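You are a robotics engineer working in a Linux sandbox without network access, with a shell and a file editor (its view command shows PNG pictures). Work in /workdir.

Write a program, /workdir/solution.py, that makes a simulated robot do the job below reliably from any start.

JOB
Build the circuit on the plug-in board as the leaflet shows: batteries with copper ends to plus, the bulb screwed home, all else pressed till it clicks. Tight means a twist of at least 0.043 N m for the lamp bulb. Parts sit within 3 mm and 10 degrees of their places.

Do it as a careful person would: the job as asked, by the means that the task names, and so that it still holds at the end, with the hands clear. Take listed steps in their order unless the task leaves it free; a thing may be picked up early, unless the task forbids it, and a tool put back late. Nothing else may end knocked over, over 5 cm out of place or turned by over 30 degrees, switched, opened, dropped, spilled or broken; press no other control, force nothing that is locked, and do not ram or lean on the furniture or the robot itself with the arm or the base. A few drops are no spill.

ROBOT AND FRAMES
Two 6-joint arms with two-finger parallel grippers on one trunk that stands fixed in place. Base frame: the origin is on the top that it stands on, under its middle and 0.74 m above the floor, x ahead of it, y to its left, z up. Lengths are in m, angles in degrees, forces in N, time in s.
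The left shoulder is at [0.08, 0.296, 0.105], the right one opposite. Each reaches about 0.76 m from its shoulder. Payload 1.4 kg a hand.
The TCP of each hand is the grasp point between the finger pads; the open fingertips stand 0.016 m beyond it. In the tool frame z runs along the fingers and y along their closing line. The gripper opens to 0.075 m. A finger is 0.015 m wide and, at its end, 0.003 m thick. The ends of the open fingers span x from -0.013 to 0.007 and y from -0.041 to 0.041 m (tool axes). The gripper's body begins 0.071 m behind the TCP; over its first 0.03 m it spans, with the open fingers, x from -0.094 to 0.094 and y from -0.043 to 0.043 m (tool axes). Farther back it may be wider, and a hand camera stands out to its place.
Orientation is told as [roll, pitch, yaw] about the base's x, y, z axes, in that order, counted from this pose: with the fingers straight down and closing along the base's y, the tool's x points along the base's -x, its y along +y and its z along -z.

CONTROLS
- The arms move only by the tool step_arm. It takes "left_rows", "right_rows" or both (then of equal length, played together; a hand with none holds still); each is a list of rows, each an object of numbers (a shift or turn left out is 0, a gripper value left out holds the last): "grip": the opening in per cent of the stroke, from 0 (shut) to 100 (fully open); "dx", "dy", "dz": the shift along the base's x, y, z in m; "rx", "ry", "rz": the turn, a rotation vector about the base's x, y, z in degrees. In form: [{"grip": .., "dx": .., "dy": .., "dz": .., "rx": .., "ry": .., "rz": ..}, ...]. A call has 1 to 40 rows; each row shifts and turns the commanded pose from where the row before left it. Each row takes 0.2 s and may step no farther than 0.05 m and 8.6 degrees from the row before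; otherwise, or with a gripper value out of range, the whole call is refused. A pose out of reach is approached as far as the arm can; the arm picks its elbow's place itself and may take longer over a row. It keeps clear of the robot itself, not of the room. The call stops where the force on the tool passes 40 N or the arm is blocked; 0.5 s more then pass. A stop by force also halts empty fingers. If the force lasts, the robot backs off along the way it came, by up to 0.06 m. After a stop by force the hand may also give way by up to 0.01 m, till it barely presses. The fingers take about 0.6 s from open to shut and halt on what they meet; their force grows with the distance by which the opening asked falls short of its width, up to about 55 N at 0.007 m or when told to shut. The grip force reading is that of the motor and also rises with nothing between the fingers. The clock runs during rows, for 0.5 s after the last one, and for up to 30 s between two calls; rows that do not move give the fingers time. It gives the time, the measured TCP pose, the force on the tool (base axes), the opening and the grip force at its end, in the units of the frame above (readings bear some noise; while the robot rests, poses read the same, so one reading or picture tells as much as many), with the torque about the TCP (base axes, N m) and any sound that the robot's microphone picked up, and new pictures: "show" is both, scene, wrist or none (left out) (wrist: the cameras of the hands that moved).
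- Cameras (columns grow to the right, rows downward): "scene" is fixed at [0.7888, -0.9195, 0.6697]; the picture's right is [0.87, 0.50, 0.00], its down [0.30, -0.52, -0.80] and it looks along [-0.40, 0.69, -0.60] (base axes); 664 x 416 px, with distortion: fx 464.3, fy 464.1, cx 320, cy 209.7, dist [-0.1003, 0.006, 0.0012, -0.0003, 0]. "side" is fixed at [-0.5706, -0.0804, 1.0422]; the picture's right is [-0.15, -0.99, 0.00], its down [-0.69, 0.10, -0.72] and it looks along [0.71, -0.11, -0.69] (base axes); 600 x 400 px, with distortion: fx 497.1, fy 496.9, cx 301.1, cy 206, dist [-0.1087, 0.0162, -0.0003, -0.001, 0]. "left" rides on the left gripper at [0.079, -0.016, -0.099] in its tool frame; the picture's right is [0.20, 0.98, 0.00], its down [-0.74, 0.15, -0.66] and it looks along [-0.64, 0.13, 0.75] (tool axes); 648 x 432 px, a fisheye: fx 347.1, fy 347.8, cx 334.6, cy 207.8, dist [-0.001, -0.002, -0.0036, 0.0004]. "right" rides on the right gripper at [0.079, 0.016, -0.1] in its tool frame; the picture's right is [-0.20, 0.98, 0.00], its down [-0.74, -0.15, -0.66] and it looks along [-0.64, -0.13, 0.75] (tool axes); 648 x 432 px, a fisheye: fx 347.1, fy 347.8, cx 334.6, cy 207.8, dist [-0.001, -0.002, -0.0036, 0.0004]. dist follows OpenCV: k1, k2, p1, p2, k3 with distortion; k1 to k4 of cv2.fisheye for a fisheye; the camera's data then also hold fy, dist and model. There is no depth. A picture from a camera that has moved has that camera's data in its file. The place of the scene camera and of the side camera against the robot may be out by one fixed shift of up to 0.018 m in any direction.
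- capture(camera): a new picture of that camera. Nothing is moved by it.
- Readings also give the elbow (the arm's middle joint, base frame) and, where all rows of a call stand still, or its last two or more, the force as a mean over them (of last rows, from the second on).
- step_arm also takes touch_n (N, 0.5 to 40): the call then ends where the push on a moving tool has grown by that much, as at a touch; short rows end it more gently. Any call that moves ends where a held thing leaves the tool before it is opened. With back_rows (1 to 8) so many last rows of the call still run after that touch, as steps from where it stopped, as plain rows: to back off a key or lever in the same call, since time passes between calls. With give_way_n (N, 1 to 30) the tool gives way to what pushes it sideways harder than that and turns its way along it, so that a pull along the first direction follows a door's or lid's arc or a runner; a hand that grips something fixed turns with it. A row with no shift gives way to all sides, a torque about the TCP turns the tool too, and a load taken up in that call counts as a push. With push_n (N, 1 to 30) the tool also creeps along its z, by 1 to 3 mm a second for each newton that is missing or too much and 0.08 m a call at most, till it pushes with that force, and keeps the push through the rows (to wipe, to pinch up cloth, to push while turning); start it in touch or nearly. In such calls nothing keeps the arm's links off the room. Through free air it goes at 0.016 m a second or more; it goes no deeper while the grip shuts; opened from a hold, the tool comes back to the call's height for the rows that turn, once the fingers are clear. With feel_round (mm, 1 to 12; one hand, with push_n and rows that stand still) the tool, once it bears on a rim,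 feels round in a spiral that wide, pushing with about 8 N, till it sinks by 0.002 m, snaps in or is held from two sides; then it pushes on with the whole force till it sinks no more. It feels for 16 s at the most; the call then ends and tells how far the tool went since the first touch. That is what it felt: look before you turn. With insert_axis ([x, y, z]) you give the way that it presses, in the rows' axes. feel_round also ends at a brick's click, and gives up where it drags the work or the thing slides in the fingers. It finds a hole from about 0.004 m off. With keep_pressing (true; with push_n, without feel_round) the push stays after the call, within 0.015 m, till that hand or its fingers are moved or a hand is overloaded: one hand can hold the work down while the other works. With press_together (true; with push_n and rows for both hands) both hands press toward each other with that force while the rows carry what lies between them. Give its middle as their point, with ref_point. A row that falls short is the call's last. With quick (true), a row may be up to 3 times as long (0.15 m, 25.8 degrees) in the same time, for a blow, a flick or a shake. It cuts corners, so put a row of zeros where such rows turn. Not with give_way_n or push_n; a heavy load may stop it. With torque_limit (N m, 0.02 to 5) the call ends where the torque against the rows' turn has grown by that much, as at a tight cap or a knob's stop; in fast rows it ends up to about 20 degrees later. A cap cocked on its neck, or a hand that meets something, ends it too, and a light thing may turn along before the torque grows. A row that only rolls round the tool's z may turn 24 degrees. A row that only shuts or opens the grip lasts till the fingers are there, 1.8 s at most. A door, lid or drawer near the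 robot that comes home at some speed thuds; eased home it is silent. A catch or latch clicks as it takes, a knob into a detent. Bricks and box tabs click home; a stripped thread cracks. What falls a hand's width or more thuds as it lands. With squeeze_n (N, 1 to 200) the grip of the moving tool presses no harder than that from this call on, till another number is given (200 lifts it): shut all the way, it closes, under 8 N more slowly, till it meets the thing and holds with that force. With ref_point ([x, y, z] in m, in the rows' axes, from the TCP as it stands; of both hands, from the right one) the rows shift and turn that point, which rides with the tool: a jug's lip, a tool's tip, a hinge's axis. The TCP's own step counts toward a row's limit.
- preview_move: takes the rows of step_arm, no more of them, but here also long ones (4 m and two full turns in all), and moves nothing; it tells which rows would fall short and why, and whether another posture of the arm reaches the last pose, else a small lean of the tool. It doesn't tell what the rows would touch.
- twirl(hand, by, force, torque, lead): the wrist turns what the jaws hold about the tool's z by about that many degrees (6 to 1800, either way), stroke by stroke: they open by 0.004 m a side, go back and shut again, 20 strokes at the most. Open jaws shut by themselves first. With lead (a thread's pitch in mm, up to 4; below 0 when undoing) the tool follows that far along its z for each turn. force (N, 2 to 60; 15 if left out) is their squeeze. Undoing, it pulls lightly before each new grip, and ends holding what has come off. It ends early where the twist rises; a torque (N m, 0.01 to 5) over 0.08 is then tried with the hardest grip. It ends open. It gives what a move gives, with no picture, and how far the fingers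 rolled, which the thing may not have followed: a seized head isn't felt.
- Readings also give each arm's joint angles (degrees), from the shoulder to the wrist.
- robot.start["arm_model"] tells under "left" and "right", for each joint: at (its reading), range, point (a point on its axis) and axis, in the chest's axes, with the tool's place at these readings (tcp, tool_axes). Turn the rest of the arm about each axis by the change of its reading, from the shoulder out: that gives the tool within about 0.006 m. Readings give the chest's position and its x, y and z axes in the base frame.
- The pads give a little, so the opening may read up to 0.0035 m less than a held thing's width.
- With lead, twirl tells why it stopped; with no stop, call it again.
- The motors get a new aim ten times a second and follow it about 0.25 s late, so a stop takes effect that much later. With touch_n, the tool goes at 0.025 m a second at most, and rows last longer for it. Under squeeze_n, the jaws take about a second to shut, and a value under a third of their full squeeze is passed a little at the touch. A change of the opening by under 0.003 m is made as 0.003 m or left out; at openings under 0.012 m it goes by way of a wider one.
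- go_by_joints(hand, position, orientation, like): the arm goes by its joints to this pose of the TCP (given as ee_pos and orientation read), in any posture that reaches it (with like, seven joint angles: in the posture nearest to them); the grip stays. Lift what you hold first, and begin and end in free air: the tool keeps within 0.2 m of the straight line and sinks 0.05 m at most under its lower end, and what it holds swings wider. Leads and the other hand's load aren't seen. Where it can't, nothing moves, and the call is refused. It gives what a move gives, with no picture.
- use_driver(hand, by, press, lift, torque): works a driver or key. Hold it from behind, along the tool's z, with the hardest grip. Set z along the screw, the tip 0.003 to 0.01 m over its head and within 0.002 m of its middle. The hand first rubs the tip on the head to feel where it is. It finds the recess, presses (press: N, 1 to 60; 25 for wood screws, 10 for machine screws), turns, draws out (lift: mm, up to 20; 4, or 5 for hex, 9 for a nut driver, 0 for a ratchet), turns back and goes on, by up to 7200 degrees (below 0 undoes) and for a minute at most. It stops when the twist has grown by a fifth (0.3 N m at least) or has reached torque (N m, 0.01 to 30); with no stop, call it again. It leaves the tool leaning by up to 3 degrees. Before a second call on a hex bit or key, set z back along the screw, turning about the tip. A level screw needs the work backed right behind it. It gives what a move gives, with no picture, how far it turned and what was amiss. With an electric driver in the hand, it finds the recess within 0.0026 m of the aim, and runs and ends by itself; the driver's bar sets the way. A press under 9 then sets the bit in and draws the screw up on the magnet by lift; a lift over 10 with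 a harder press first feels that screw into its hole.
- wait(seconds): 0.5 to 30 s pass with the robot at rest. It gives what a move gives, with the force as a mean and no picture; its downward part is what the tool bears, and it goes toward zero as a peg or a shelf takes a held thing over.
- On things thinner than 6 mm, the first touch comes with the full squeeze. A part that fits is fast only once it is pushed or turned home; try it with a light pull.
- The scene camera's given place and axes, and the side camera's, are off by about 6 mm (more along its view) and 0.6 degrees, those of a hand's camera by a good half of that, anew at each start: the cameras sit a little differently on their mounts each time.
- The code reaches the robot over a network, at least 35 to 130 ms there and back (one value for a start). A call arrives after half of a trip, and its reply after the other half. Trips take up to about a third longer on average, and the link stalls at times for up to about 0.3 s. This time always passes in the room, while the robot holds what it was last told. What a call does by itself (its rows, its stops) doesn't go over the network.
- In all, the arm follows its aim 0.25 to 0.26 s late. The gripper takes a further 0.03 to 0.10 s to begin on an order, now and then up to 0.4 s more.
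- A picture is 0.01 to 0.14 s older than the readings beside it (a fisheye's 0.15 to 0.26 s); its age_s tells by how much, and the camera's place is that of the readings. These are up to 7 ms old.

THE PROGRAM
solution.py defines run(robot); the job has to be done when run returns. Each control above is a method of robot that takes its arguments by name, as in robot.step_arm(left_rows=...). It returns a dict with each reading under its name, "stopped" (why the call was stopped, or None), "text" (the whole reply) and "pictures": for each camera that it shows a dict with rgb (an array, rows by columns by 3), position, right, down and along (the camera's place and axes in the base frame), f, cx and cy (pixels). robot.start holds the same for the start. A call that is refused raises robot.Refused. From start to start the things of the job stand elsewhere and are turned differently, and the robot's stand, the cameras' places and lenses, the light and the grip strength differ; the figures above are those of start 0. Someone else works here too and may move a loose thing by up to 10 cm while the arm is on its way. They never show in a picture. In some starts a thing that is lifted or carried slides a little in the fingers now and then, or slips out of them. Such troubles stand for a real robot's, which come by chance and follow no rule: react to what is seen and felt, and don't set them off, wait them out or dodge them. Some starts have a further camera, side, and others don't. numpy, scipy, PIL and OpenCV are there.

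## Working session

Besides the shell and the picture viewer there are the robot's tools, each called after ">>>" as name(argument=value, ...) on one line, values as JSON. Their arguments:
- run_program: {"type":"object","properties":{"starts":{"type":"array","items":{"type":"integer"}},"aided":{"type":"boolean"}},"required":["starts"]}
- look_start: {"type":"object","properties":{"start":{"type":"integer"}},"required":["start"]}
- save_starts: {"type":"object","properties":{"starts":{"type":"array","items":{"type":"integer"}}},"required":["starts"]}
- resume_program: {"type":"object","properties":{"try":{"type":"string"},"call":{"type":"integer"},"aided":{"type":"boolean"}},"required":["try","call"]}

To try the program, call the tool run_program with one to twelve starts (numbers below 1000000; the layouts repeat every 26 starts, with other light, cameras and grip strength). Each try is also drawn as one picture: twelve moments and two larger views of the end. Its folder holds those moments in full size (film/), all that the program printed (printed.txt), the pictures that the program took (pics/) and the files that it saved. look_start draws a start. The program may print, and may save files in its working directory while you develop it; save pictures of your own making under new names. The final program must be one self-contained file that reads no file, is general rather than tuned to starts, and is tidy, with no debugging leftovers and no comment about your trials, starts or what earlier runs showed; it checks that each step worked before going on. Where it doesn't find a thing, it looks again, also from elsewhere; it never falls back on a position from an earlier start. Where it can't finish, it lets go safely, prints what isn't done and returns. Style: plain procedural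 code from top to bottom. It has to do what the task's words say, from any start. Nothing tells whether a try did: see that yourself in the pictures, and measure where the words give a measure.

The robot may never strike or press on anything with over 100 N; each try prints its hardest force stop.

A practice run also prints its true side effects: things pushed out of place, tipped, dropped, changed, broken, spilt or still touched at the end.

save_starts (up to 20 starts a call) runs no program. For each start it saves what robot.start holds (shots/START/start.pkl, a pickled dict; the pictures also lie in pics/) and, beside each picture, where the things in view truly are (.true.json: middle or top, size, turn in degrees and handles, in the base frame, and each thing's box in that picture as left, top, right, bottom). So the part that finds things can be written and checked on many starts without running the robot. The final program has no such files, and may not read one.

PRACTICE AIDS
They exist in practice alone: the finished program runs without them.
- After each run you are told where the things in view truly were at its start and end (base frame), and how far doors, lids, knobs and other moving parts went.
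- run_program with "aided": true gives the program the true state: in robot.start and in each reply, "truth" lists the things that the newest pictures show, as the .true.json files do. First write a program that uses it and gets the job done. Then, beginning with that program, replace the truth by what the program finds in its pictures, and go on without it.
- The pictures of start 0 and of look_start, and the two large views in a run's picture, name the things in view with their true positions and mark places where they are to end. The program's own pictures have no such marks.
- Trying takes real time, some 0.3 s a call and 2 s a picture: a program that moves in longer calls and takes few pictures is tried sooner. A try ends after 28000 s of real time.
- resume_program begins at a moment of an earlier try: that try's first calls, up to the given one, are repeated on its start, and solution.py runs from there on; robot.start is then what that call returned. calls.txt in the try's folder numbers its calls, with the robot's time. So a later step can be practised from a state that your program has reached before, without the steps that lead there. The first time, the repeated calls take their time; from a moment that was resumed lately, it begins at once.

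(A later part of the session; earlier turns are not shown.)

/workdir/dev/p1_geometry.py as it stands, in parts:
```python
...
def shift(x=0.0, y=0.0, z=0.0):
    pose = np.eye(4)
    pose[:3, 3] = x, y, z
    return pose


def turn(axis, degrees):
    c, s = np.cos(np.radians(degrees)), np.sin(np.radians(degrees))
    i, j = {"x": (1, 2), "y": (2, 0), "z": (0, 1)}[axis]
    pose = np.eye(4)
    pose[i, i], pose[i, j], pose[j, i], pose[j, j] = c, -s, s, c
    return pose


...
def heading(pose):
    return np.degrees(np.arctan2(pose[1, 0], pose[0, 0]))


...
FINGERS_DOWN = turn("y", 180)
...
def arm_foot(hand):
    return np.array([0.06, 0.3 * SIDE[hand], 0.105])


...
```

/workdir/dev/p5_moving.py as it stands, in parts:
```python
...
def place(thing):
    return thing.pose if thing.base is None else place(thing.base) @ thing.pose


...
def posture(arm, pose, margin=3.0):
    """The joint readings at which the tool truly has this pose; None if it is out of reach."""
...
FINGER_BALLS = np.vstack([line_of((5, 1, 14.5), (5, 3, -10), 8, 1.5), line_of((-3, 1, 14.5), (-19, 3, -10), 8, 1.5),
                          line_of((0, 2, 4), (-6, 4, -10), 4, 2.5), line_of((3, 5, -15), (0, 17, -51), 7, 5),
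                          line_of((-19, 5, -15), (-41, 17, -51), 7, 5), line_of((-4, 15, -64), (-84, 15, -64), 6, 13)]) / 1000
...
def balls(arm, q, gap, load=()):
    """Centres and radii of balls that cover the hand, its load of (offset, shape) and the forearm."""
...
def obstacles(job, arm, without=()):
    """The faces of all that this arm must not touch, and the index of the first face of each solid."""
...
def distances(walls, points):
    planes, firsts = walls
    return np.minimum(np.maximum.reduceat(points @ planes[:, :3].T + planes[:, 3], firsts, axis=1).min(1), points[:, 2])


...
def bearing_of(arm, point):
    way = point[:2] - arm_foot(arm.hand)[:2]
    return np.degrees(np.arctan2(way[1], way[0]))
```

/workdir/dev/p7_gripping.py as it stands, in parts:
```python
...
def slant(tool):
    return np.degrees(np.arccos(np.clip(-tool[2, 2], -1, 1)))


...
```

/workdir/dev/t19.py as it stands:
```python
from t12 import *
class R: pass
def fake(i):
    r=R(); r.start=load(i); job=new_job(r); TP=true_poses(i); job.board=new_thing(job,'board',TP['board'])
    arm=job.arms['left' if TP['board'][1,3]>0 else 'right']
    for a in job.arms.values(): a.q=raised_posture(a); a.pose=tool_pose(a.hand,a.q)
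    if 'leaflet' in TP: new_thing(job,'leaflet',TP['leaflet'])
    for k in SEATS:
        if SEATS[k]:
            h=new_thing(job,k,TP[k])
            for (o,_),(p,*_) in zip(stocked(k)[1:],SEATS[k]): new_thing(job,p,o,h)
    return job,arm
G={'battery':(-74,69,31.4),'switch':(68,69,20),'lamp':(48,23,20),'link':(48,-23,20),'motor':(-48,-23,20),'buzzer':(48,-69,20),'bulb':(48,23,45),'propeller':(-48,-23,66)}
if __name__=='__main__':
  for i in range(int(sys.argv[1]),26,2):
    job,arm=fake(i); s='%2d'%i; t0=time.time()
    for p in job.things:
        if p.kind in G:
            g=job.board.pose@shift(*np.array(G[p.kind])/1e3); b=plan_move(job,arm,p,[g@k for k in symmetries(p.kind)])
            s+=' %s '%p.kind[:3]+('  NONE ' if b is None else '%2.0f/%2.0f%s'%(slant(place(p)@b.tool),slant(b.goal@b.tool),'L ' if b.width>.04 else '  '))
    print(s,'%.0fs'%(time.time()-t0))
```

```bash
cd /workdir/dev && cat > t20.py <<'E'
from t19 import *
for i in range(int(sys.argv[1]),26,2):
    job,arm=fake(i); s='%2d'%i
    for p in job.things:
        if p.kind!='battery': continue
        P=place(p); d=P[:2,3]-arm_foot(arm.hand)[:2]; r=np.linalg.norm(d); phi=(heading(P)-bearing_of(arm,P[:3,3])+180)%360-180
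        if r<.6: continue
        walls=obstacles(job,arm,[p]); best=None
        for x,roll,yaw,tilt in product((0,-.004,-.008,.004,.008),range(-70,71,5),(0,180),range(-75,76,5)):
            T=P@shift(x)@turn('x',roll)@turn('z',yaw)@turn('y',tilt)@FINGERS_DOWN@shift(z=-.0115)
            if slant(T)>75: continue
            q=posture(arm,T,2)
            if q is None: continue
            hand,fo,el=balls(arm,q,.022); dd=distances(walls,hand[:,:3])-hand[:,3]; n=len(FINGER_BALLS)
            tips=np.r_[0:20,n:n+20]; ct=dd[tips].min(); cb=np.delete(dd,tips).min(); cf=(distances(walls,fo[:,:3])-fo[:,3]).min()
            sc=min(ct*1e3,2.5)+min(min(cb,cf)*1e3-6,0)/2-slant(T)/100
            if best is None or sc>best[0]: best=(sc,x*1e3,roll,tilt,slant(T),q[2],q[5],ct*1e3,cb*1e3,cf*1e3)
        s+=' | r%.0f phi%4.0f '%(r*1e3,phi)+('NONE' if best is None else 'x%3.0f roll%3.0f tilt%3.0f sl%3.0f q3 %2.0f q6%4.0f tip%4.1f body%3.0f arm%3.0f'%best[1:])
    print(s)
E
export OMP_NUM_THREADS=1; (python t20.py 0 & python t20.py 1; wait) | sort -n
```

```text
 0 | r627 phi -47 x  0 roll 15 tilt-35 sl 38 q3 33 q6  48 tip 1.3 body 10 arm 76
 1 | r681 phi -15 x  4 roll  5 tilt-55 sl 55 q3 46 q6  14 tip 2.7 body  2 arm 65 | r694 phi -19 x  0 roll  0 tilt-55 sl 55 q3 29 q6  13 tip 2.7 body  7 arm 73
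 2 | r696 phi -21 x -8 roll 55 tilt-35 sl 62 q3 33 q6  47 tip-3.4 body -4 arm 40 | r713 phi -24 x  0 roll 20 tilt-55 sl 57 q3 32 q6  30 tip-0.1 body  1 arm 46
 3 | r646 phi -38 x  0 roll 20 tilt-35 sl 40 q3 31 q6  41 tip 0.4 body 10 arm 74 | r674 phi -41 x -4 roll 40 tilt-25 sl 46 q3 28 q6  50 tip-1.9 body  3 arm 51
 4 | r643 phi  -1 x -4 roll  5 tilt-40 sl 40 q3 32 q6   3 tip 1.6 body -2 arm 77 | r645 phi  -4 x -8 roll-10 tilt-40 sl 41 q3 29 q6  -0 tip-0.2 body -1 arm 89
 5 | r670 phi -14 x -8 roll 45 tilt-35 sl 55 q3 30 q6  34 tip-2.8 body -3 arm 53 | r682 phi -18 x -4 roll 35 tilt-40 sl 51 q3 30 q6  33 tip-1.9 body  1 arm 48
 6 | r671 phi -20 x  0 roll 15 tilt-45 sl 47 q3 33 q6  24 tip 0.9 body  0 arm 64 | r688 phi -23 x  0 roll  0 tilt-55 sl 55 q3 30 q6  17 tip 2.7 body  7 arm 79
 7 | r618 phi   1 x  0 roll -5 tilt-35 sl 35 q3 29 q6  -3 tip 3.1 body 11 arm 83 | r619 phi  -3 x  0 roll  5 tilt-35 sl 35 q3 28 q6   4 tip 3.1 body 10 arm 83
 8
 9 | r664 phi -29 x  0 roll  5 tilt-50 sl 50 q3 38 q6  26 tip 2.6 body  8 arm 69 | r687 phi -32 x  4 roll 10 tilt-55 sl 56 q3 34 q6  30 tip 1.7 body  4 arm 76
10 | r656 phi -63 x  0 roll 30 tilt 10 sl 31 q3 37 q6-111 tip 0.5 body  9 arm 71 | r695 phi -64 x -4 roll 40 tilt  5 sl 40 q3 28 q6-109 tip-0.7 body  4 arm 69
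11 | r687 phi -44 x  0 roll 20 tilt-50 sl 53 q3 28 q6  46 tip-0.0 body  5 arm 77 | r719 phi -47 x -8 roll 35 tilt-50 sl 58 q3 39 q6  55 tip-2.4 body  7 arm 63
12 | r623 phi -36 x  0 roll 25 tilt-25 sl 35 q3 32 q6  39 tip 0.0 body  9 arm 76 | r650 phi -39 x -4 roll 20 tilt-35 sl 40 q3 31 q6  42 tip-0.3 body 10 arm 72
13
14
15 | r621 phi -34 x  0 roll 10 tilt-35 sl 36 q3 32 q6  35 tip 2.2 body  9 arm 79 | r646 phi -38 x -4 roll 25 tilt-30 sl 38 q3 31 q6  42 tip-0.2 body 10 arm 72
16
17 | r673 phi -13 x  0 roll  0 tilt-50 sl 50 q3 36 q6  10 tip 3.0 body  7 arm 81 | r685 phi -17 x  0 roll  0 tilt-55 sl 55 q3 41 q6  12 tip 2.7 body  7 arm 80
18 | r690 phi -75 x  0 roll 40 tilt  5 sl 40 q3 29 q6-100 tip-0.7 body 11 arm 75 | r733 phi -76 x  8 roll 55 tilt  0 sl 55 q3 36 q6 -99 tip-2.1 body -6 arm 44
19
20 | r689 phi -33 x  0 roll 20 tilt-50 sl 53 q3 38 q6  37 tip-0.0 body  5 arm 81 | r715 phi -36 x -8 roll 35 tilt-45 sl 55 q3 36 q6  48 tip-2.4 body  6 arm 70
21 | r602 phi -23 x  0 roll  0 tilt-35 sl 35 q3 37 q6  22 tip 3.8 body  6 arm 82 | r621 phi -27 x  0 roll 10 tilt-35 sl 36 q3 35 q6  28 tip 2.2 body 11 arm 79
22
23
24 | r673 phi  -4 x  8 roll 55 tilt-45 sl 66 q3 29 q6  40 tip-3.6 body -1 arm 35 | r678 phi  -8 x  4 roll  0 tilt-50 sl 50 q3 30 q6   6 tip 3.7 body -9 arm 61
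25 | r638 phi -45 x  0 roll 25 tilt-30 sl 38 q3 40 q6  49 tip-0.2 body  8 arm 72 | r670 phi -48 x  0 roll 20 tilt-45 sl 48 q3 30 q6  50 tip 0.1 body  7 arm 60
```

```bash
cd /workdir; ls -la dev; wc -l dev/p*.py
```

```text
total 220
drwxr-xr-x 3 agent agent  4096 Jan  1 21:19 .
drwxr-xr-x 9 agent agent  4096 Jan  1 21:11 ..
drwxr-xr-x 2 agent agent  4096 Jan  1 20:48 __pycache__
-rw-r--r-- 1 agent agent  1937 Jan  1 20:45 ba.py
-rwxr-xr-x 1 agent agent   289 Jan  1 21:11 build.sh
-rw-r--r-- 1 agent agent   764 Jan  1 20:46 cal6.py
-rw-r--r-- 1 agent agent  2673 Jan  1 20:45 cam.py
-rw-r--r-- 1 agent agent  4047 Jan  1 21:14 dv.py
-rw-r--r-- 1 agent agent  1535 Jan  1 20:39 e1.py
-rw-r--r-- 1 agent agent  2131 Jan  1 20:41 e2.py
-rw-r--r-- 1 agent agent  1195 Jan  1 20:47 e3.py
-rw-r--r-- 1 agent agent   504 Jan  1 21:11 e4.py
-rw-r--r-- 1 agent agent   993 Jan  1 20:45 em.py
-rw-r--r-- 1 agent agent   911 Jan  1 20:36 kin.py
-rw-r--r-- 1 agent agent  4745 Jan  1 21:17 p1_geometry.py
-rw-r--r-- 1 agent agent  6676 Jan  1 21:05 p2_shapes.py
-rw-r--r-- 1 agent agent  9888 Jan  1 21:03 p3_vision.py
-rw-r--r-- 1 agent agent  6103 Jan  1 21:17 p4_finding.py
-rw-r--r-- 1 agent agent 10618 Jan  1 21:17 p5_moving.py
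-rw-r--r-- 1 agent agent 10708 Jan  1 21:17 p6_looking.py
-rw-r--r-- 1 agent agent  3195 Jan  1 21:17 p7_gripping.py
-rw-r--r-- 1 agent agent   468 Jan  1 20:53 t1.py
-rw-r--r-- 1 agent agent  1870 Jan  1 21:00 t10.py
-rw-r--r-- 1 agent agent   862 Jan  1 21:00 t11.py
-rw-r--r-- 1 agent agent  1529 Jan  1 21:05 t12.py
-rw-r--r-- 1 agent agent  1042 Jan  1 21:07 t13.py
-rw-r--r-- 1 agent agent  1813 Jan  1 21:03 t14.py
-rw-r--r-- 1 agent agent   630 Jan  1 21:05 t15.py
-rw-r--r-- 1 agent agent   992 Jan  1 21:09 t16.py
-rw-r--r-- 1 agent agent   855 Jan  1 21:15 t17.py
-rw-r--r-- 1 agent agent   444 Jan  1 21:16 t18.py
-rw-r--r-- 1 agent agent  1183 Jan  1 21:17 t19.py
-rw-r--r-- 1 agent agent  1539 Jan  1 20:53 t2.py
-rw-r--r-- 1 agent agent  1253 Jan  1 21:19 t20.py
-rw-r--r-- 1 agent agent  1127 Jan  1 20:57 t3.py
-rw-r--r-- 1 agent agent  2358 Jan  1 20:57 t4.py
-rw-r--r-- 1 agent agent  1182 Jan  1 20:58 t5.py
-rw-r--r-- 1 agent agent   992 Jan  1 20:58 t6.py
-rw-r--r-- 1 agent agent   902 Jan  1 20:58 t7.py
-rw-r--r-- 1 agent agent  1975 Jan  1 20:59 t8.py
-rw-r--r-- 1 agent agent   497 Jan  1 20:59 t9.py
-rw-r--r-- 1 agent agent  2608 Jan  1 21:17 tail.py
-rw-r--r-- 1 agent agent   837 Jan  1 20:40 v.py
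-rw-r--r-- 1 agent agent   435 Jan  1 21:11 wraps.py
-rw-r--r-- 1 agent agent  3734 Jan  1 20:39 x_base.py
-rw-r--r-- 1 agent agent  1604 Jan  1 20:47 x_two.py
  135 dev/p1_geometry.py
  118 dev/p2_shapes.py
  190 dev/p3_vision.py
  108 dev/p4_finding.py
  237 dev/p5_moving.py
  233 dev/p6_looking.py
   63 dev/p7_gripping.py
 1084 total
```

```bash
cd /workdir/dev; cat p1_geometry.py p2_shapes.py
```

```text
"""Builds the plug-in circuit of the leaflet.

Every thing is modelled by convex solids.  Its pose is found by fitting the outlines of these solids to the
pictures.  The arm is calibrated on the board, and each grip and each insertion is aimed with the hand's camera.
Poses are 4 x 4 matrices in the base frame; lengths are in m and angles in degrees unless a comment says otherwise.
"""
from itertools import chain, product
from types import SimpleNamespace

import cv2
import numpy as np
from scipy.ndimage import distance_transform_edt
from scipy.optimize import least_squares
from scipy.spatial import ConvexHull
from scipy.spatial.transform import Rotation


class Trouble(Exception):
    """A step that can't be finished."""


# ---------------------------------------------------------------- poses

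def shift(x=0.0, y=0.0, z=0.0):
    pose = np.eye(4)
    pose[:3, 3] = x, y, z
    return pose


def turn(axis, degrees):
    c, s = np.cos(np.radians(degrees)), np.sin(np.radians(degrees))
    i, j = {"x": (1, 2), "y": (2, 0), "z": (0, 1)}[axis]
    pose = np.eye(4)
    pose[i, i], pose[i, j], pose[j, i], pose[j, j] = c, -s, s, c
    return pose


def inverse(pose):
    out = np.eye(4)
    out[:3, :3] = pose[:3, :3].T
    out[:3, 3] = -pose[:3, :3].T @ pose[:3, 3]
    return out


def carry(pose, points):
    return np.asarray(points, float) @ pose[:3, :3].T + pose[:3, 3]


def from_vector(vector):
    """The pose of a shift (m) and a rotation vector (rad)."""
    pose = shift(*vector[:3])
    pose[:3, :3] = cv2.Rodrigues(np.array(vector[3:6], float))[0]
    return pose


def to_vector(pose):
    return np.r_[pose[:3, 3], Rotation.from_matrix(pose[:3, :3]).as_rotvec()]


def difference(start, end):
    """Shift and rotation vector from one pose to another, in the base's axes."""
    return np.r_[end[:3, 3] - start[:3, 3], Rotation.from_matrix(end[:3, :3] @ start[:3, :3].T).as_rotvec()]


def nudged(pose, step):
    """The pose after a step as given by difference()."""
    out = from_vector(np.r_[0, 0, 0, step[3:]]) @ pose
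    out[:3, 3] = pose[:3, 3] + step[:3]
    return out


def apart(a, b):
    """Distance and angle between two poses."""
    step = difference(a, b)
    return np.linalg.norm(step[:3]), np.degrees(np.linalg.norm(step[3:]))


def heading(pose):
    return np.degrees(np.arctan2(pose[1, 0], pose[0, 0]))


def spread(x, y, z, about_x, about_y, about_z):
    """Standard deviations of a pose, from mm and degrees."""
    return np.r_[np.array([x, y, z]) / 1000, np.radians([about_x, about_y, about_z])]


# ---------------------------------------------------------------- the arm

SIDE = {"left": 1.0, "right": -1.0}
JOINT_LOW = np.array([-148.0, -88, 2, -88, 2, -118])
JOINT_HIGH = np.array([173.0, 118, 175, 88, 178, 118])
UPPER_ARM, FOREARM, WRIST, WRIST_TO_TCP = 0.264, (0.245, 0.06), 0.074, (0.044, 0.0, 0.1663)
FINGERS_DOWN = turn("y", 180)
STROKE = 0.075


def arm_foot(hand):
    return np.array([0.06, 0.3 * SIDE[hand], 0.105])


def arm_frames(hand, q):
    """Frames of the shoulder, the elbow, the forearm's end, the wrist and the TCP."""
    s = -SIDE[hand]
    shoulder = shift(*arm_foot(hand)) @ turn("z", s * q[0]) @ shift(0.02) @ turn("y", q[1])
    elbow = shoulder @ shift(z=UPPER_ARM) @ turn("y", q[2] - 90)
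    forearm = elbow @ shift(FOREARM[0], 0, FOREARM[1]) @ turn("y", q[3])
    wrist = forearm @ shift(WRIST) @ turn("z", s * (90 - q[4]))
    return shoulder, elbow, forearm, wrist, wrist @ turn("x", s * q[5]) @ turn("y", 90) @ shift(*WRIST_TO_TCP)


def tool_pose(hand, q):
    return arm_frames(hand, q)[-1]


def joint_angles(hand, pose):
    """The joint angles that give this pose with the elbow up; None if it lies too far."""
    s = -SIDE[hand]
    wrist = carry(pose, -np.array(WRIST_TO_TCP)) - arm_foot(hand)
    bearing = np.degrees(np.arctan2(wrist[1], wrist[0]))
    local = turn("z", -bearing) @ pose
    pitch = np.degrees(np.arctan2(-local[2, 2], local[0, 2]))
    swing = np.degrees(np.arcsin(np.clip(local[1, 2], -1, 1)))
    rest = turn("z", -swing) @ turn("y", -pitch) @ local
    roll = np.degrees(np.arctan2(rest[2, 1], rest[1, 1]))
    out = np.hypot(wrist[0], wrist[1]) - 0.02 - WRIST * np.cos(np.radians(pitch))
    up = wrist[2] + WRIST * np.sin(np.radians(pitch))
    forearm = np.hypot(*FOREARM)
    cosine = (out * out + up * up - UPPER_ARM ** 2 - forearm ** 2) / (2 * UPPER_ARM * forearm)
    if abs(cosine) > 1:
        return None
    bend = np.arccos(cosine)
    lift = np.degrees(np.arctan2(out, up) - np.arctan2(forearm * np.sin(bend), UPPER_ARM + forearm * cosine))
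    elbow = np.degrees(bend + np.arctan2(FOREARM[1], FOREARM[0]))
    return np.array([s * bearing, lift, elbow, pitch - lift - elbow + 90, 90 - s * swing, s * roll])


# ---------------------------------------------------------------- the shapes of things (sizes in mm)

COLOURS = {"table": (130, 104, 86), "wood": (158, 126, 86), "white": (236, 237, 240), "black": (48, 48, 48),
           "brass": (195, 165, 105), "gold": (150, 115, 25), "steel": (145, 145, 148), "glass": (205, 200, 190),
           "red": (150, 46, 44), "yellow": (172, 146, 29), "green": (45, 95, 38), "blue": (35, 63, 122),
           "teal": (46, 124, 130), "copper": (197, 122, 55), "orange": (170, 92, 29), "hand": (52, 50, 50),
           "paper": (205, 205, 203)}


def solid(points, colour, printed=False):
    """A convex solid round these points; a printed one is seen but is in nobody's way."""
    points = np.array(points, float) / 1000
    hull = ConvexHull(points)
    ends, sides = [], []
    for face, neighbours in enumerate(hull.neighbors):
        for corner, other in enumerate(neighbours):
            if other > face and hull.equations[face, :3] @ hull.equations[other, :3] < 0.9999:
                ends.append(points[np.delete(hull.simplices[face], corner)])
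                sides.append(hull.equations[[face, other], :3])
    middle = (points.min(0) + points.max(0)) / 2
    planes = hull.equations[np.unique(hull.equations.round(6) + 0.0, axis=0, return_index=True)[1]]
    return SimpleNamespace(planes=planes, ends=np.array(ends), sides=np.array(sides), colour=colour, printed=printed,
                           corners=points[hull.vertices], middle=middle, width=np.median(np.ptp(points, axis=0)),
                           radius=np.linalg.norm(points - middle, axis=1).max())


def box(length, width, low, high, colour, x=0, y=0, printed=False):
    return solid([(x + a * length / 2, y + b * width / 2, z) for a in (-1, 1) for b in (-1, 1) for z in (low, high)],
                 colour, printed)


def lathe(profile, colour, x=0, y=0, lying=False, printed=False):
    """A round solid from (diameter, height) pairs, about z or, lying, about x."""
    angles = np.radians(np.arange(0, 360, 18))
    points = np.array([(x + d / 2 * np.cos(a), y + d / 2 * np.sin(a), z) for d, z in profile for a in angles])
    return solid(points[:, [2, 0, 1]] if lying else points, colour, printed)


def rod(diameter, low, high, colour, **where):
    return lathe([(diameter, low), (diameter, high)], colour, **where)


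BOARD_TOP, HOLDER_TOP, TRAY_TOP, BODY = 20, 26, 12, 20
SOCKETS = [(68, 69), (48, 23), (-48, 23), (48, -23), (-48, -23), (48, -69), (-48, -69)]
CLIPS = [(-74, 69), (-12, 69)]


def board_shape():
    top = BOARD_TOP
    shape = [box(240, 190, top - 15, top, "white"), box(236, 186, 0, top - 15, "black")]
    wires = [(2, 140, x, 0) for x in (-108, 108)] + [(30, 2, 35, 69), (22, 2, 97, 69)]
    wires += [(length, 2, x, y) for y in (23, -23, -69) for length, x in ((42, -87), (60, 0), (42, 87))]
    shape += [box(length, width, top, top + 0.02, "black", x, y, True) for length, width, x, y in wires]
    for x, y in SOCKETS:
        for end in (-15, 15):
            shape.append(rod(9.6, top, top + 0.04, "brass", x=x + end, y=y, printed=True))
            shape.append(rod(3.4, top, top + 0.06, "black", x=x + end, y=y, printed=True))
    for x, y in CLIPS:
        shape += [box(a, b, top, top + 0.02, "red", x + 20, y - 18, True) for a, b in ((10, 1.6), (1.6, 10))]
        shape.append(box(10, 1.6, top, top + 0.02, "black", x - 20, y - 18, True))
        for end in (-1, 1):
            shape.append(box(5, 21, top, top + 4.4, "black", x + 18 * end, y))
            shape += [box(5, 3, top, top + 11, "black", x + 18 * end, y + side) for side in (-9, 9)]
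            shape.append(box(2, 10, top, top + 17, "steel", x + 26.5 * end, y))
    return shape


def block_shape(colour, *on_top):
    corners = np.array([(a, b, c) for a in (-1, 1) for b in (-1, 1) for c in (-1, 1)])
    bevelled = [corners * ((25, 11, BODY / 2) - 1.4 * (1 - face)) + (0, 0, BODY / 2) for face in np.eye(3)]
    return [solid(np.vstack(bevelled), colour), *on_top, *(rod(4, -12, 0, "brass", x=x) for x in (-15, 15))]


def propeller_shape():
    rim = [(6, 2), (13.5, 6.2), (21, 8.8), (26, 5.7), (28, 1.8)]
    blade = [(x, side * y, z + 0.3 * side * y) for x, y in rim for side in (-1, 1) for z in (4.5, 5.5)]
    return [rod(14.5, 0, 21.2, "orange")] + [solid(carry(turn("z", a), blade), "orange") for a in (0, 120, 240)]


def bulb_shape():
    glass = [(20.6 * np.cos(a), 25.2 + 10.3 * np.sin(a)) for a in np.radians(np.arange(-80, 81, 20))]
    return [lathe(glass + [(10, 14)], "glass"), rod(10, 0, 14, "steel")]


SHAPES = {
    "board": board_shape(),
    "leaflet": [solid([(x, y, z) for x in (-210, 210) for y, z in ((-96, 0), (90, 265), (-92, 0), (94, 263))], "paper")],
    "large holder": [box(144, 144, 0, HOLDER_TOP, "wood")],
    "small holder": [box(144, 144, 0, HOLDER_TOP, "wood")],
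    "battery holder": [box(70, 90, 0, TRAY_TOP, "wood")] + [box(5, 22, TRAY_TOP, 21, "wood", x, y)
                                                            for x in (-16, 16) for y in (-22, 22)],
    "bulb holder": [box(70, 110, 0, TRAY_TOP, "wood"), rod(22, TRAY_TOP, 21, "wood", y=-36)],
    "switch": block_shape("red", rod(17.5, BODY, 22.5, "steel"), rod(11.8, BODY, 29, "black")),
    "lamp": block_shape("yellow", rod(16, BODY, 31, "gold")),
    "motor": block_shape("blue", rod(19.6, BODY, 43, "steel"), rod(3.2, 43, 56, "steel")),
    "buzzer": block_shape("green", rod(20, BODY, 29, "black"), rod(4, 29, 29.1, "steel", printed=True)),
    "link": block_shape("black", box(36, 4.5, BODY, BODY + 0.3, "gold", printed=True)),
    "battery": [rod(13.5, -24, 11, "teal", lying=True), rod(13.5, 11, 24, "copper", lying=True)],
    "bulb": bulb_shape(),
    "propeller": propeller_shape(),
}

SEATS = {"large holder": [("lamp", -40, -40, 26), ("switch", 40, -40, 26), ("link", -40, 40, 26), ("link", 40, 40, 26)],
         "small holder": [("motor", -35, 0, 26), ("link", 35, -45, 26), ("buzzer", 35, 45, 26)],
         "battery holder": [("battery", 0, -21, 23), ("battery", 0, 23, 23)],
         "bulb holder": [("bulb", 0, -36, 12), ("propeller", 0, 18, 12)], "board": [], "leaflet": []}

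FINGER = [[(x, y, z) for z, near, far, thick in levels for x in (near, far) for y in (0, thick)]
          for levels in ([(15.5, 6, -4, 2), (-10, 7, -21, 7)], [(-10, 7, -21, 7), (-51, 7, -47, 25), (-68, 7, -47, 25)])]
FINGERS = {side: [solid(np.array(part) * (1, side, 1), "hand") for part in FINGER] for side in (-1, 1)}
PALM = [box(66, 130, -110, -62, "hand", x=-25)]


def hand_shapes(tool, gap):
    """The gripper as a list of (pose, shape)."""
    return [(tool @ shift(y=side * gap / 2), FINGERS[side]) for side in (-1, 1)] + [(tool, PALM)]
```

```bash
cd /workdir/dev; cat p3_vision.py p4_finding.py
```

```text
# ---------------------------------------------------------------- seeing

NAMES = list(COLOURS)
SHINY = ("steel", "brass", "gold")
SHADING = 0.4  # weight of brightness against hue


def tone(rgb):
    """Colour in coordinates whose differences don't depend on the light's strength or cast."""
    mix = np.array([[SHADING / 3] * 3, [0.5, -0.5, 0], [0.25, 0.25, -0.5]], np.float32)
    return np.log(np.asarray(rgb, np.float32) + 15) @ mix.T


TONES = tone([COLOURS[name] for name in NAMES])


def given_pose(picture):
    u, _, v = np.linalg.svd(np.c_[picture["right"], picture["down"], picture["along"]])
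    pose = shift(*picture["position"])
    pose[:3, :3] = u @ v
    return pose


def make_view(picture, pose, hand=()):
    rgb = picture["rgb"].astype(np.float32)
    return SimpleNamespace(rgb=rgb, tone=tone(cv2.GaussianBlur(rgb, (0, 0), 0.7)), pose=pose, hand=list(hand),
                           focal=np.array([picture["f"], picture["fy"]]), size=np.array(rgb.shape[1::-1]),
                           centre=np.array([picture["cx"], picture["cy"]]), dist=np.array(picture["dist"], float),
                           fisheye=picture["model"] == "fisheye")


def project(view, points):
    """Pixels of points of the base frame; far outside the picture for points that the lens can't see."""
    x, y, z = np.moveaxis(carry(inverse(view.pose), points), -1, 0)
    k, r = view.dist, np.hypot(x, y) + 1e-9
    angle = np.arctan2(r, z)
    if view.fisheye:
        a = angle ** 2
        scale = angle * (1 + a * (k[0] + a * (k[1] + a * (k[2] + a * k[3])))) / r
        u, v = x * scale, y * scale
    else:
        x, y = x / np.maximum(z, 1e-3), y / np.maximum(z, 1e-3)
        a = x * x + y * y
        scale = 1 + a * (k[0] + a * (k[1] + a * k[4]))
        u = x * scale + 2 * k[2] * x * y + k[3] * (a + 2 * x * x)
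        v = y * scale + 2 * k[3] * x * y + k[2] * (a + 2 * y * y)
    return np.where((angle < (1.35 if view.fisheye else 0.95))[..., None],
                    np.stack([u, v], -1) * view.focal + view.centre, -1e4)


def sight_lines(view, pixels):
    lens = np.array([[view.focal[0], 0, view.centre[0]], [0, view.focal[1], view.centre[1]], [0, 0, 1]])
    undistort = cv2.fisheye.undistortPoints if view.fisheye else cv2.undistortPoints
    flat = undistort(np.array(pixels, float).reshape(-1, 1, 2), lens, view.dist)[:, 0]
    lines = np.c_[flat, np.ones(len(flat))]
    return lines / np.linalg.norm(lines, axis=1)[:, None] @ view.pose[:3, :3].T


def on_level(view, pixel, height):
    line = sight_lines(view, pixel)[0]
    return view.pose[:3, 3] + line * (height - view.pose[2, 3]) / min(line[2], -1e-3)


def in_picture(view, pixels, border=0):
    return ((pixels >= border) & (pixels <= view.size - 1 - border)).all(-1)


def sample(image, pixels):
    grid = np.ascontiguousarray(pixels.reshape(len(pixels), -1, 2), np.float32)
    values = cv2.remap(image, grid, None, cv2.INTER_LINEAR, borderMode=cv2.BORDER_REPLICATE)
    return values.reshape(pixels.shape[:-1] + image.shape[2:])


def cast(origin, lines, scene):
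    """Distance and colour of the first solid that each line meets; the table where it meets none."""
    distance, colour = np.full(len(lines), 9.0), np.zeros(len(lines), int)
    for pose, shape in scene:
        start, way = carry(inverse(pose), origin), lines @ pose[:3, :3]
        for part in shape:
            to_middle = part.middle - start
            near = np.flatnonzero(to_middle @ to_middle - (way @ to_middle) ** 2 < part.radius ** 2)
            if len(near):
                slope = way[near] @ part.planes[:, :3].T + 1e-12
                cut = -(part.planes[:, :3] @ start + part.planes[:, 3]) / slope
                enter, leave = np.where(slope < 0, cut, -9).max(1), np.where(slope > 0, cut, 9).min(1)
                hit = (enter < leave) & (enter > 0) & (enter < distance[near])
                distance[near[hit]], colour[near[hit]] = enter[hit], NAMES.index(part.colour)
    return distance, colour


def outline(view, group, others=(), spacing=3.0):
    """Points on the visible borders between the colours of a group of (pose, shape), among other such things."""
    eye = view.pose[:3, 3]
    points, ways, outward, colours = [], [], [], []
    for pose, shape in group:
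        local_eye = carry(inverse(pose), eye)
        for part in shape:
            if part.printed and part.width * view.focal[0] < 1.8 * np.linalg.norm(local_eye - part.middle):
                continue
            facing = np.einsum("esk,ek->es", part.sides, local_eye - part.ends[:, 0]) > 0
            rim = facing[:, 0] != facing[:, 1]
            first, along = part.ends[rim, 0], part.ends[rim, 1] - part.ends[rim, 0]
            length = np.linalg.norm(along, axis=1)
            steps = length * view.focal[0] / np.linalg.norm(local_eye - first - along / 2, axis=1) / spacing
            total = np.r_[0, np.cumsum(steps)]
            marks = np.arange(0.5, total[-1])
            edge = np.searchsorted(total, marks) - 1
            local = first[edge] + along[edge] * ((marks - total[edge]) / steps[edge])[:, None]
            points.append(carry(pose, local))
            ways.append(along[edge] / length[edge, None] @ pose[:3, :3].T)
            outward.append((local - part.corners.mean(0)) @ pose[:3, :3].T)
            colours.append(np.full(len(edge), NAMES.index(part.colour)))
    points, ways, outward, colours = (np.concatenate(a) for a in (points, ways, outward, colours))
    pixels = project(view, points)
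    normals = (project(view, points + 1e-4 * ways) - pixels)[:, ::-1] * (1, -1)
    normals /= np.linalg.norm(normals, axis=1)[:, None] + 1e-12
    normals *= np.sign(((project(view, points + 0.01 * outward) - pixels) * normals).sum(1))[:, None]
    keep = in_picture(view, pixels, 3)
    points, pixels, normals, colours = points[keep], pixels[keep], normals[keep], colours[keep]
    behind, keep = colours, np.zeros(len(points), bool)
    if len(points):
        probes = pixels[:, None] + normals[:, None] * np.array([-0.4, 1.0, -5, 5])[:, None]
        depth, seen = cast(eye, sight_lines(view, probes), [*group, *others, *view.hand])
        depth, seen = depth.reshape(-1, 4) - np.linalg.norm(points - eye, axis=1)[:, None], seen.reshape(-1, 4)
        behind = seen[:, 1]
        keep = (seen[:, 0] == colours) & (depth[:, :2].min(1) > -0.006) & (seen != NAMES.index("hand")).all(1)
        keep &= np.linalg.norm(TONES[colours] - TONES[behind], axis=1) > 0.1
    return SimpleNamespace(points=points[keep], pixels=pixels[keep], normals=normals[keep], colours=colours[keep],
                           step=(TONES[colours] - TONES[behind])[keep])


def agreement(border, inner, outer):
    """How well pairs of tones across each border point show the expected step, from 0 to about 1."""
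    size = np.linalg.norm(border.step, axis=1)[:, None]
    found = inner - outer
    along = np.einsum("nkc,nc->nk", found, border.step / size)
    across = np.sqrt(np.maximum((found ** 2).sum(2) - along ** 2, 0))
    return np.maximum(along - 0.5 * across, 0) / size


def find_edges(view, border, reach):
    """Offset along each normal to the best edge within reach, and that edge's strength."""
    offsets = np.arange(-reach - 1.5, reach + 1.6, 0.5)
    line = border.pixels[:, None] + border.normals[:, None] * offsets[:, None]
    aside = border.normals[:, None, ::-1] * (1, -1)
    tones = sum(sample(view.tone, line + k * aside) for k in (-1, 0, 1)) / 3
    strength = agreement(border, tones[:, :-6], tones[:, 6:])
    best = (strength * np.exp(-0.3 * (offsets[3:-3] / reach) ** 2)).argmax(1)
    rows, offset = np.arange(len(best)), offsets[best + 3]
    window = np.arange(-2, 2.1, 0.5)
    for _ in range(2):
        line = border.pixels[:, None] + border.normals[:, None] * (offset[:, None] + window)[..., None]
        rgb = sum(sample(view.rgb, line + k * aside) for k in (-1, 0, 1))
        way = rgb[:, :3].sum(1) - rgb[:, -3:].sum(1)
        slope = np.maximum(np.einsum("nkc,nc->nk", rgb[:, :-1] - rgb[:, 1:], way), 0) ** 2 + 1e-9
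        offset = offset + slope @ (window[1:] - 0.25) / slope.sum(1)
    return offset, strength[rows, best]


def fit(view, pose, members, doubt, others=(), reaches=(8, 5, 3, 2), expected=None):
    """Fits a rigid group of (offset, shape) to the picture, from a pose with this doubt in its own axes.

    Gives the pose, the share of the outline that was found, the number of outline points and the information matrix.
    """
    expected = pose if expected is None else expected
    result = SimpleNamespace(pose=pose, share=0.0, count=0, information=np.zeros((6, 6)))
    for reach in reaches:
        border = outline(view, [(pose @ offset, shape) for offset, shape in members], others)
        if len(border.points) < 8:
            return result
        offset, strength = find_edges(view, border, reach)
        goal = (border.pixels * border.normals).sum(1) + offset
        local = carry(inverse(pose), border.points)
        trust = np.clip((strength - 0.15) / 0.3, 0, 1)

        def misses(trial):
            return (project(view, carry(trial, local)) * border.normals).sum(1) - goal

        slopes = np.stack([misses(pose @ from_vector(1e-5 * axis)) - misses(pose) for axis in np.eye(6)], 1) / 1e-5
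        for width in np.geomspace(reach, max(0.5, reach / 5), 5):
            miss = misses(pose)
            weight = trust / (1 + (miss / width) ** 2) ** 2 / max(1.0, reach / 3) ** 2
            information = slopes.T @ (slopes * weight[:, None])
            pull = slopes.T @ (weight * miss) + to_vector(inverse(expected) @ pose) / doubt ** 2
            pose = pose @ from_vector(-np.linalg.solve(information + np.diag(doubt ** -2.0), pull))
        found = (trust > 0.3) & (abs(misses(pose)) < 1.2)
        result = SimpleNamespace(pose=pose, share=found.mean(), count=len(found), information=information)
    return result



# ---------------------------------------------------------------- finding things anywhere on the table

CELL = 0.005
TABLE = np.stack(np.meshgrid(np.arange(-0.2, 0.95, CELL), np.arange(-0.95, 0.95, CELL), indexing="ij"), -1)
ON_TABLE = spread(10, 10, 0.3, 0.2, 0.2, 6)


def likeness(tones, colour):
    """How much each tone looks like this colour, from 0 to 1; the hue has to suit better than the saturation."""
    light, *chroma = TONES[NAMES.index(colour)]
    saturation = np.hypot(*chroma)
    a, b = chroma / saturation if saturation > 0.01 else (0, 1)
    tolerance = 0.07 if colour == "black" else 0.035
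    misses = [(tones[..., 0] - light) / (0.08 if colour == "white" else 0.16),
              (tones[..., 1] * a + tones[..., 2] * b - saturation) / (tolerance + 0.3 * saturation),
              (tones[..., 1] * b - tones[..., 2] * a) / (tolerance + (0.35 if colour == "green" else 0.1) * saturation)]
    return np.exp(-0.5 * sum(miss ** 2 for miss in misses)).astype(np.float32)


def scattered(points, count):
    chosen, distance = [], np.linalg.norm(points - points.mean(0), axis=1)
    for _ in range(count):
        chosen.append(points[distance.argmax()])
        distance = np.minimum(distance, np.linalg.norm(points - chosen[-1], axis=1))
    return chosen


def probes(members):
    """Points of the top of a group, and of the table round it, by colour."""
    corners = np.vstack([carry(offset, part.corners) for offset, shape in members for part in shape])
    axes = [np.arange(low - 0.016, high + 0.017, 0.002) for low, high in zip(corners.min(0), corners.max(0))]
    ground = np.stack(np.meshgrid(axes[0], axes[1], [0], indexing="ij"), -1)[:, :, 0]
    distance, seen = cast(np.array([0, 0, 5]), np.reshape(ground - (0, 0, 5), (-1, 3)) / 5, members)
    bare = (seen == 0).reshape(ground.shape[:2])
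    heights = (5 - distance).reshape(bare.shape)[tuple(distance_transform_edt(bare, return_indices=True)[1])]
    points = (ground + np.where(bare & (heights < 0.04), 0, heights)[..., None] * (0, 0, 1)).reshape(-1, 3)
    by_colour = {}
    for index in np.unique(seen):
        inside = cv2.erode(np.uint8(seen == index).reshape(ground.shape[:2]), np.ones((4, 4), np.uint8)).ravel() > 0
        if inside.sum() > 3 and NAMES[index] not in SHINY:
            by_colour[NAMES[index]] = scattered(points[inside], 30)
    return by_colour


def candidates(view, members, count, near=None, within=0.15):
    """The poses on the table at which the picture's colours suit a group best."""
    margin, layers, terms = 64, {}, []
    coarse = np.stack(np.meshgrid(*(np.arange(1.5, side, 4) for side in view.size)), -1)
    hidden = cast(view.pose[:3, 3], sight_lines(view, coarse), view.hand)[1].reshape(coarse.shape[:2])
    hidden = cv2.resize(np.uint8(hidden), tuple(view.size), interpolation=cv2.INTER_NEAREST) > 0
    for colour, points in probes(members).items():
        likely = 1 - likeness(view.tone, members[0][1][0].colour) if colour == "table" else likeness(view.tone, colour)
        likely[hidden] = 0.35
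        for x, y, z in points:
            level = round(z / 0.008) * 0.008
            if (colour, level) not in layers:
                pixels = project(view, np.dstack([TABLE, np.full(TABLE.shape[:2], level)]))
                layer = np.where(in_picture(view, pixels), sample(likely, pixels), 0.35).astype(np.float32)
                layers[colour, level] = np.pad(layer, margin)
            terms.append((layers[colour, level], (x, y, 0)))
    rows, columns = TABLE.shape[:2]
    yaws = np.arange(0, 360, 10)
    score = np.zeros((len(yaws), rows, columns), np.float32)
    for k, yaw in enumerate(yaws):
        cells = np.round(carry(turn("z", yaw), [point for _, point in terms]) / CELL).astype(int) + margin
        for (layer, _), (i, j, _) in zip(terms, cells):
            score[k] += layer[i:i + rows, j:j + columns]
    if near is not None:
        score *= np.linalg.norm(TABLE - near[:2], axis=2) < within
    poses = []
    for _ in range(count):
        k, i, j = np.unravel_index(score.argmax(), score.shape)
        poses.append(shift(*TABLE[i, j]) @ turn("z", yaws[k]))
        score[np.arange(k - 2, k + 3) % len(yaws), max(i - 4, 0):i + 5, max(j - 4, 0):j + 5] = 0
    return poses


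def aligned(view, pose, members, others=(), span=30):
    """The pose, moved across the line of sight to where the outline suits the picture best."""
    border = outline(view, [(pose @ offset, shape) for offset, shape in members], others, spacing=4)
    if len(border.points) < 8:
        return pose
    steps = np.linspace(-span, span, 2 * min(span, 20) + 1)
    moves = np.stack(np.meshgrid(steps, steps), -1).reshape(-1, 2)
    pixels, across = border.pixels[:, None] + moves, 2.5 * border.normals[:, None]
    score = np.minimum(agreement(border, sample(view.tone, pixels - across), sample(view.tone, pixels + across)), 0.7)
    middle, eye = border.points.mean(0), view.pose[:3, 3]
    line = sight_lines(view, project(view, middle) + moves[score.mean(0).argmax()])[0]
    return shift(*(eye + line * np.linalg.norm(middle - eye) - middle)) @ pose


def colour_match(view, pose, members, others=()):
    """The mean share, over a group's main colours, of pixels that show the colour expected there."""
    group = [(pose @ offset, shape) for offset, shape in members]
    corners = project(view, np.vstack([carry(at, part.corners) for at, shape in group for part in shape]))
    low, high = np.maximum(corners.min(0), 0), np.minimum(corners.max(0), view.size - 1)
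    if (high <= low).any():
        return 0.0
    pixels = np.stack(np.meshgrid(*np.linspace(low, high, 50).T), -1).reshape(-1, 2)
    lines = sight_lines(view, pixels)
    distance, seen = cast(view.pose[:3, 3], lines, group)
    seen[cast(view.pose[:3, 3], lines, [*others, *view.hand])[0] < distance] = 0
    tones = sample(view.tone, pixels)
    shares = [(likeness(tones[seen == index], NAMES[index]) > 0.1).mean() for index in np.unique(seen)
              if index and NAMES[index] not in SHINY and (seen == index).sum() > 60]
    return np.mean(shares) if shares else 0.0
```

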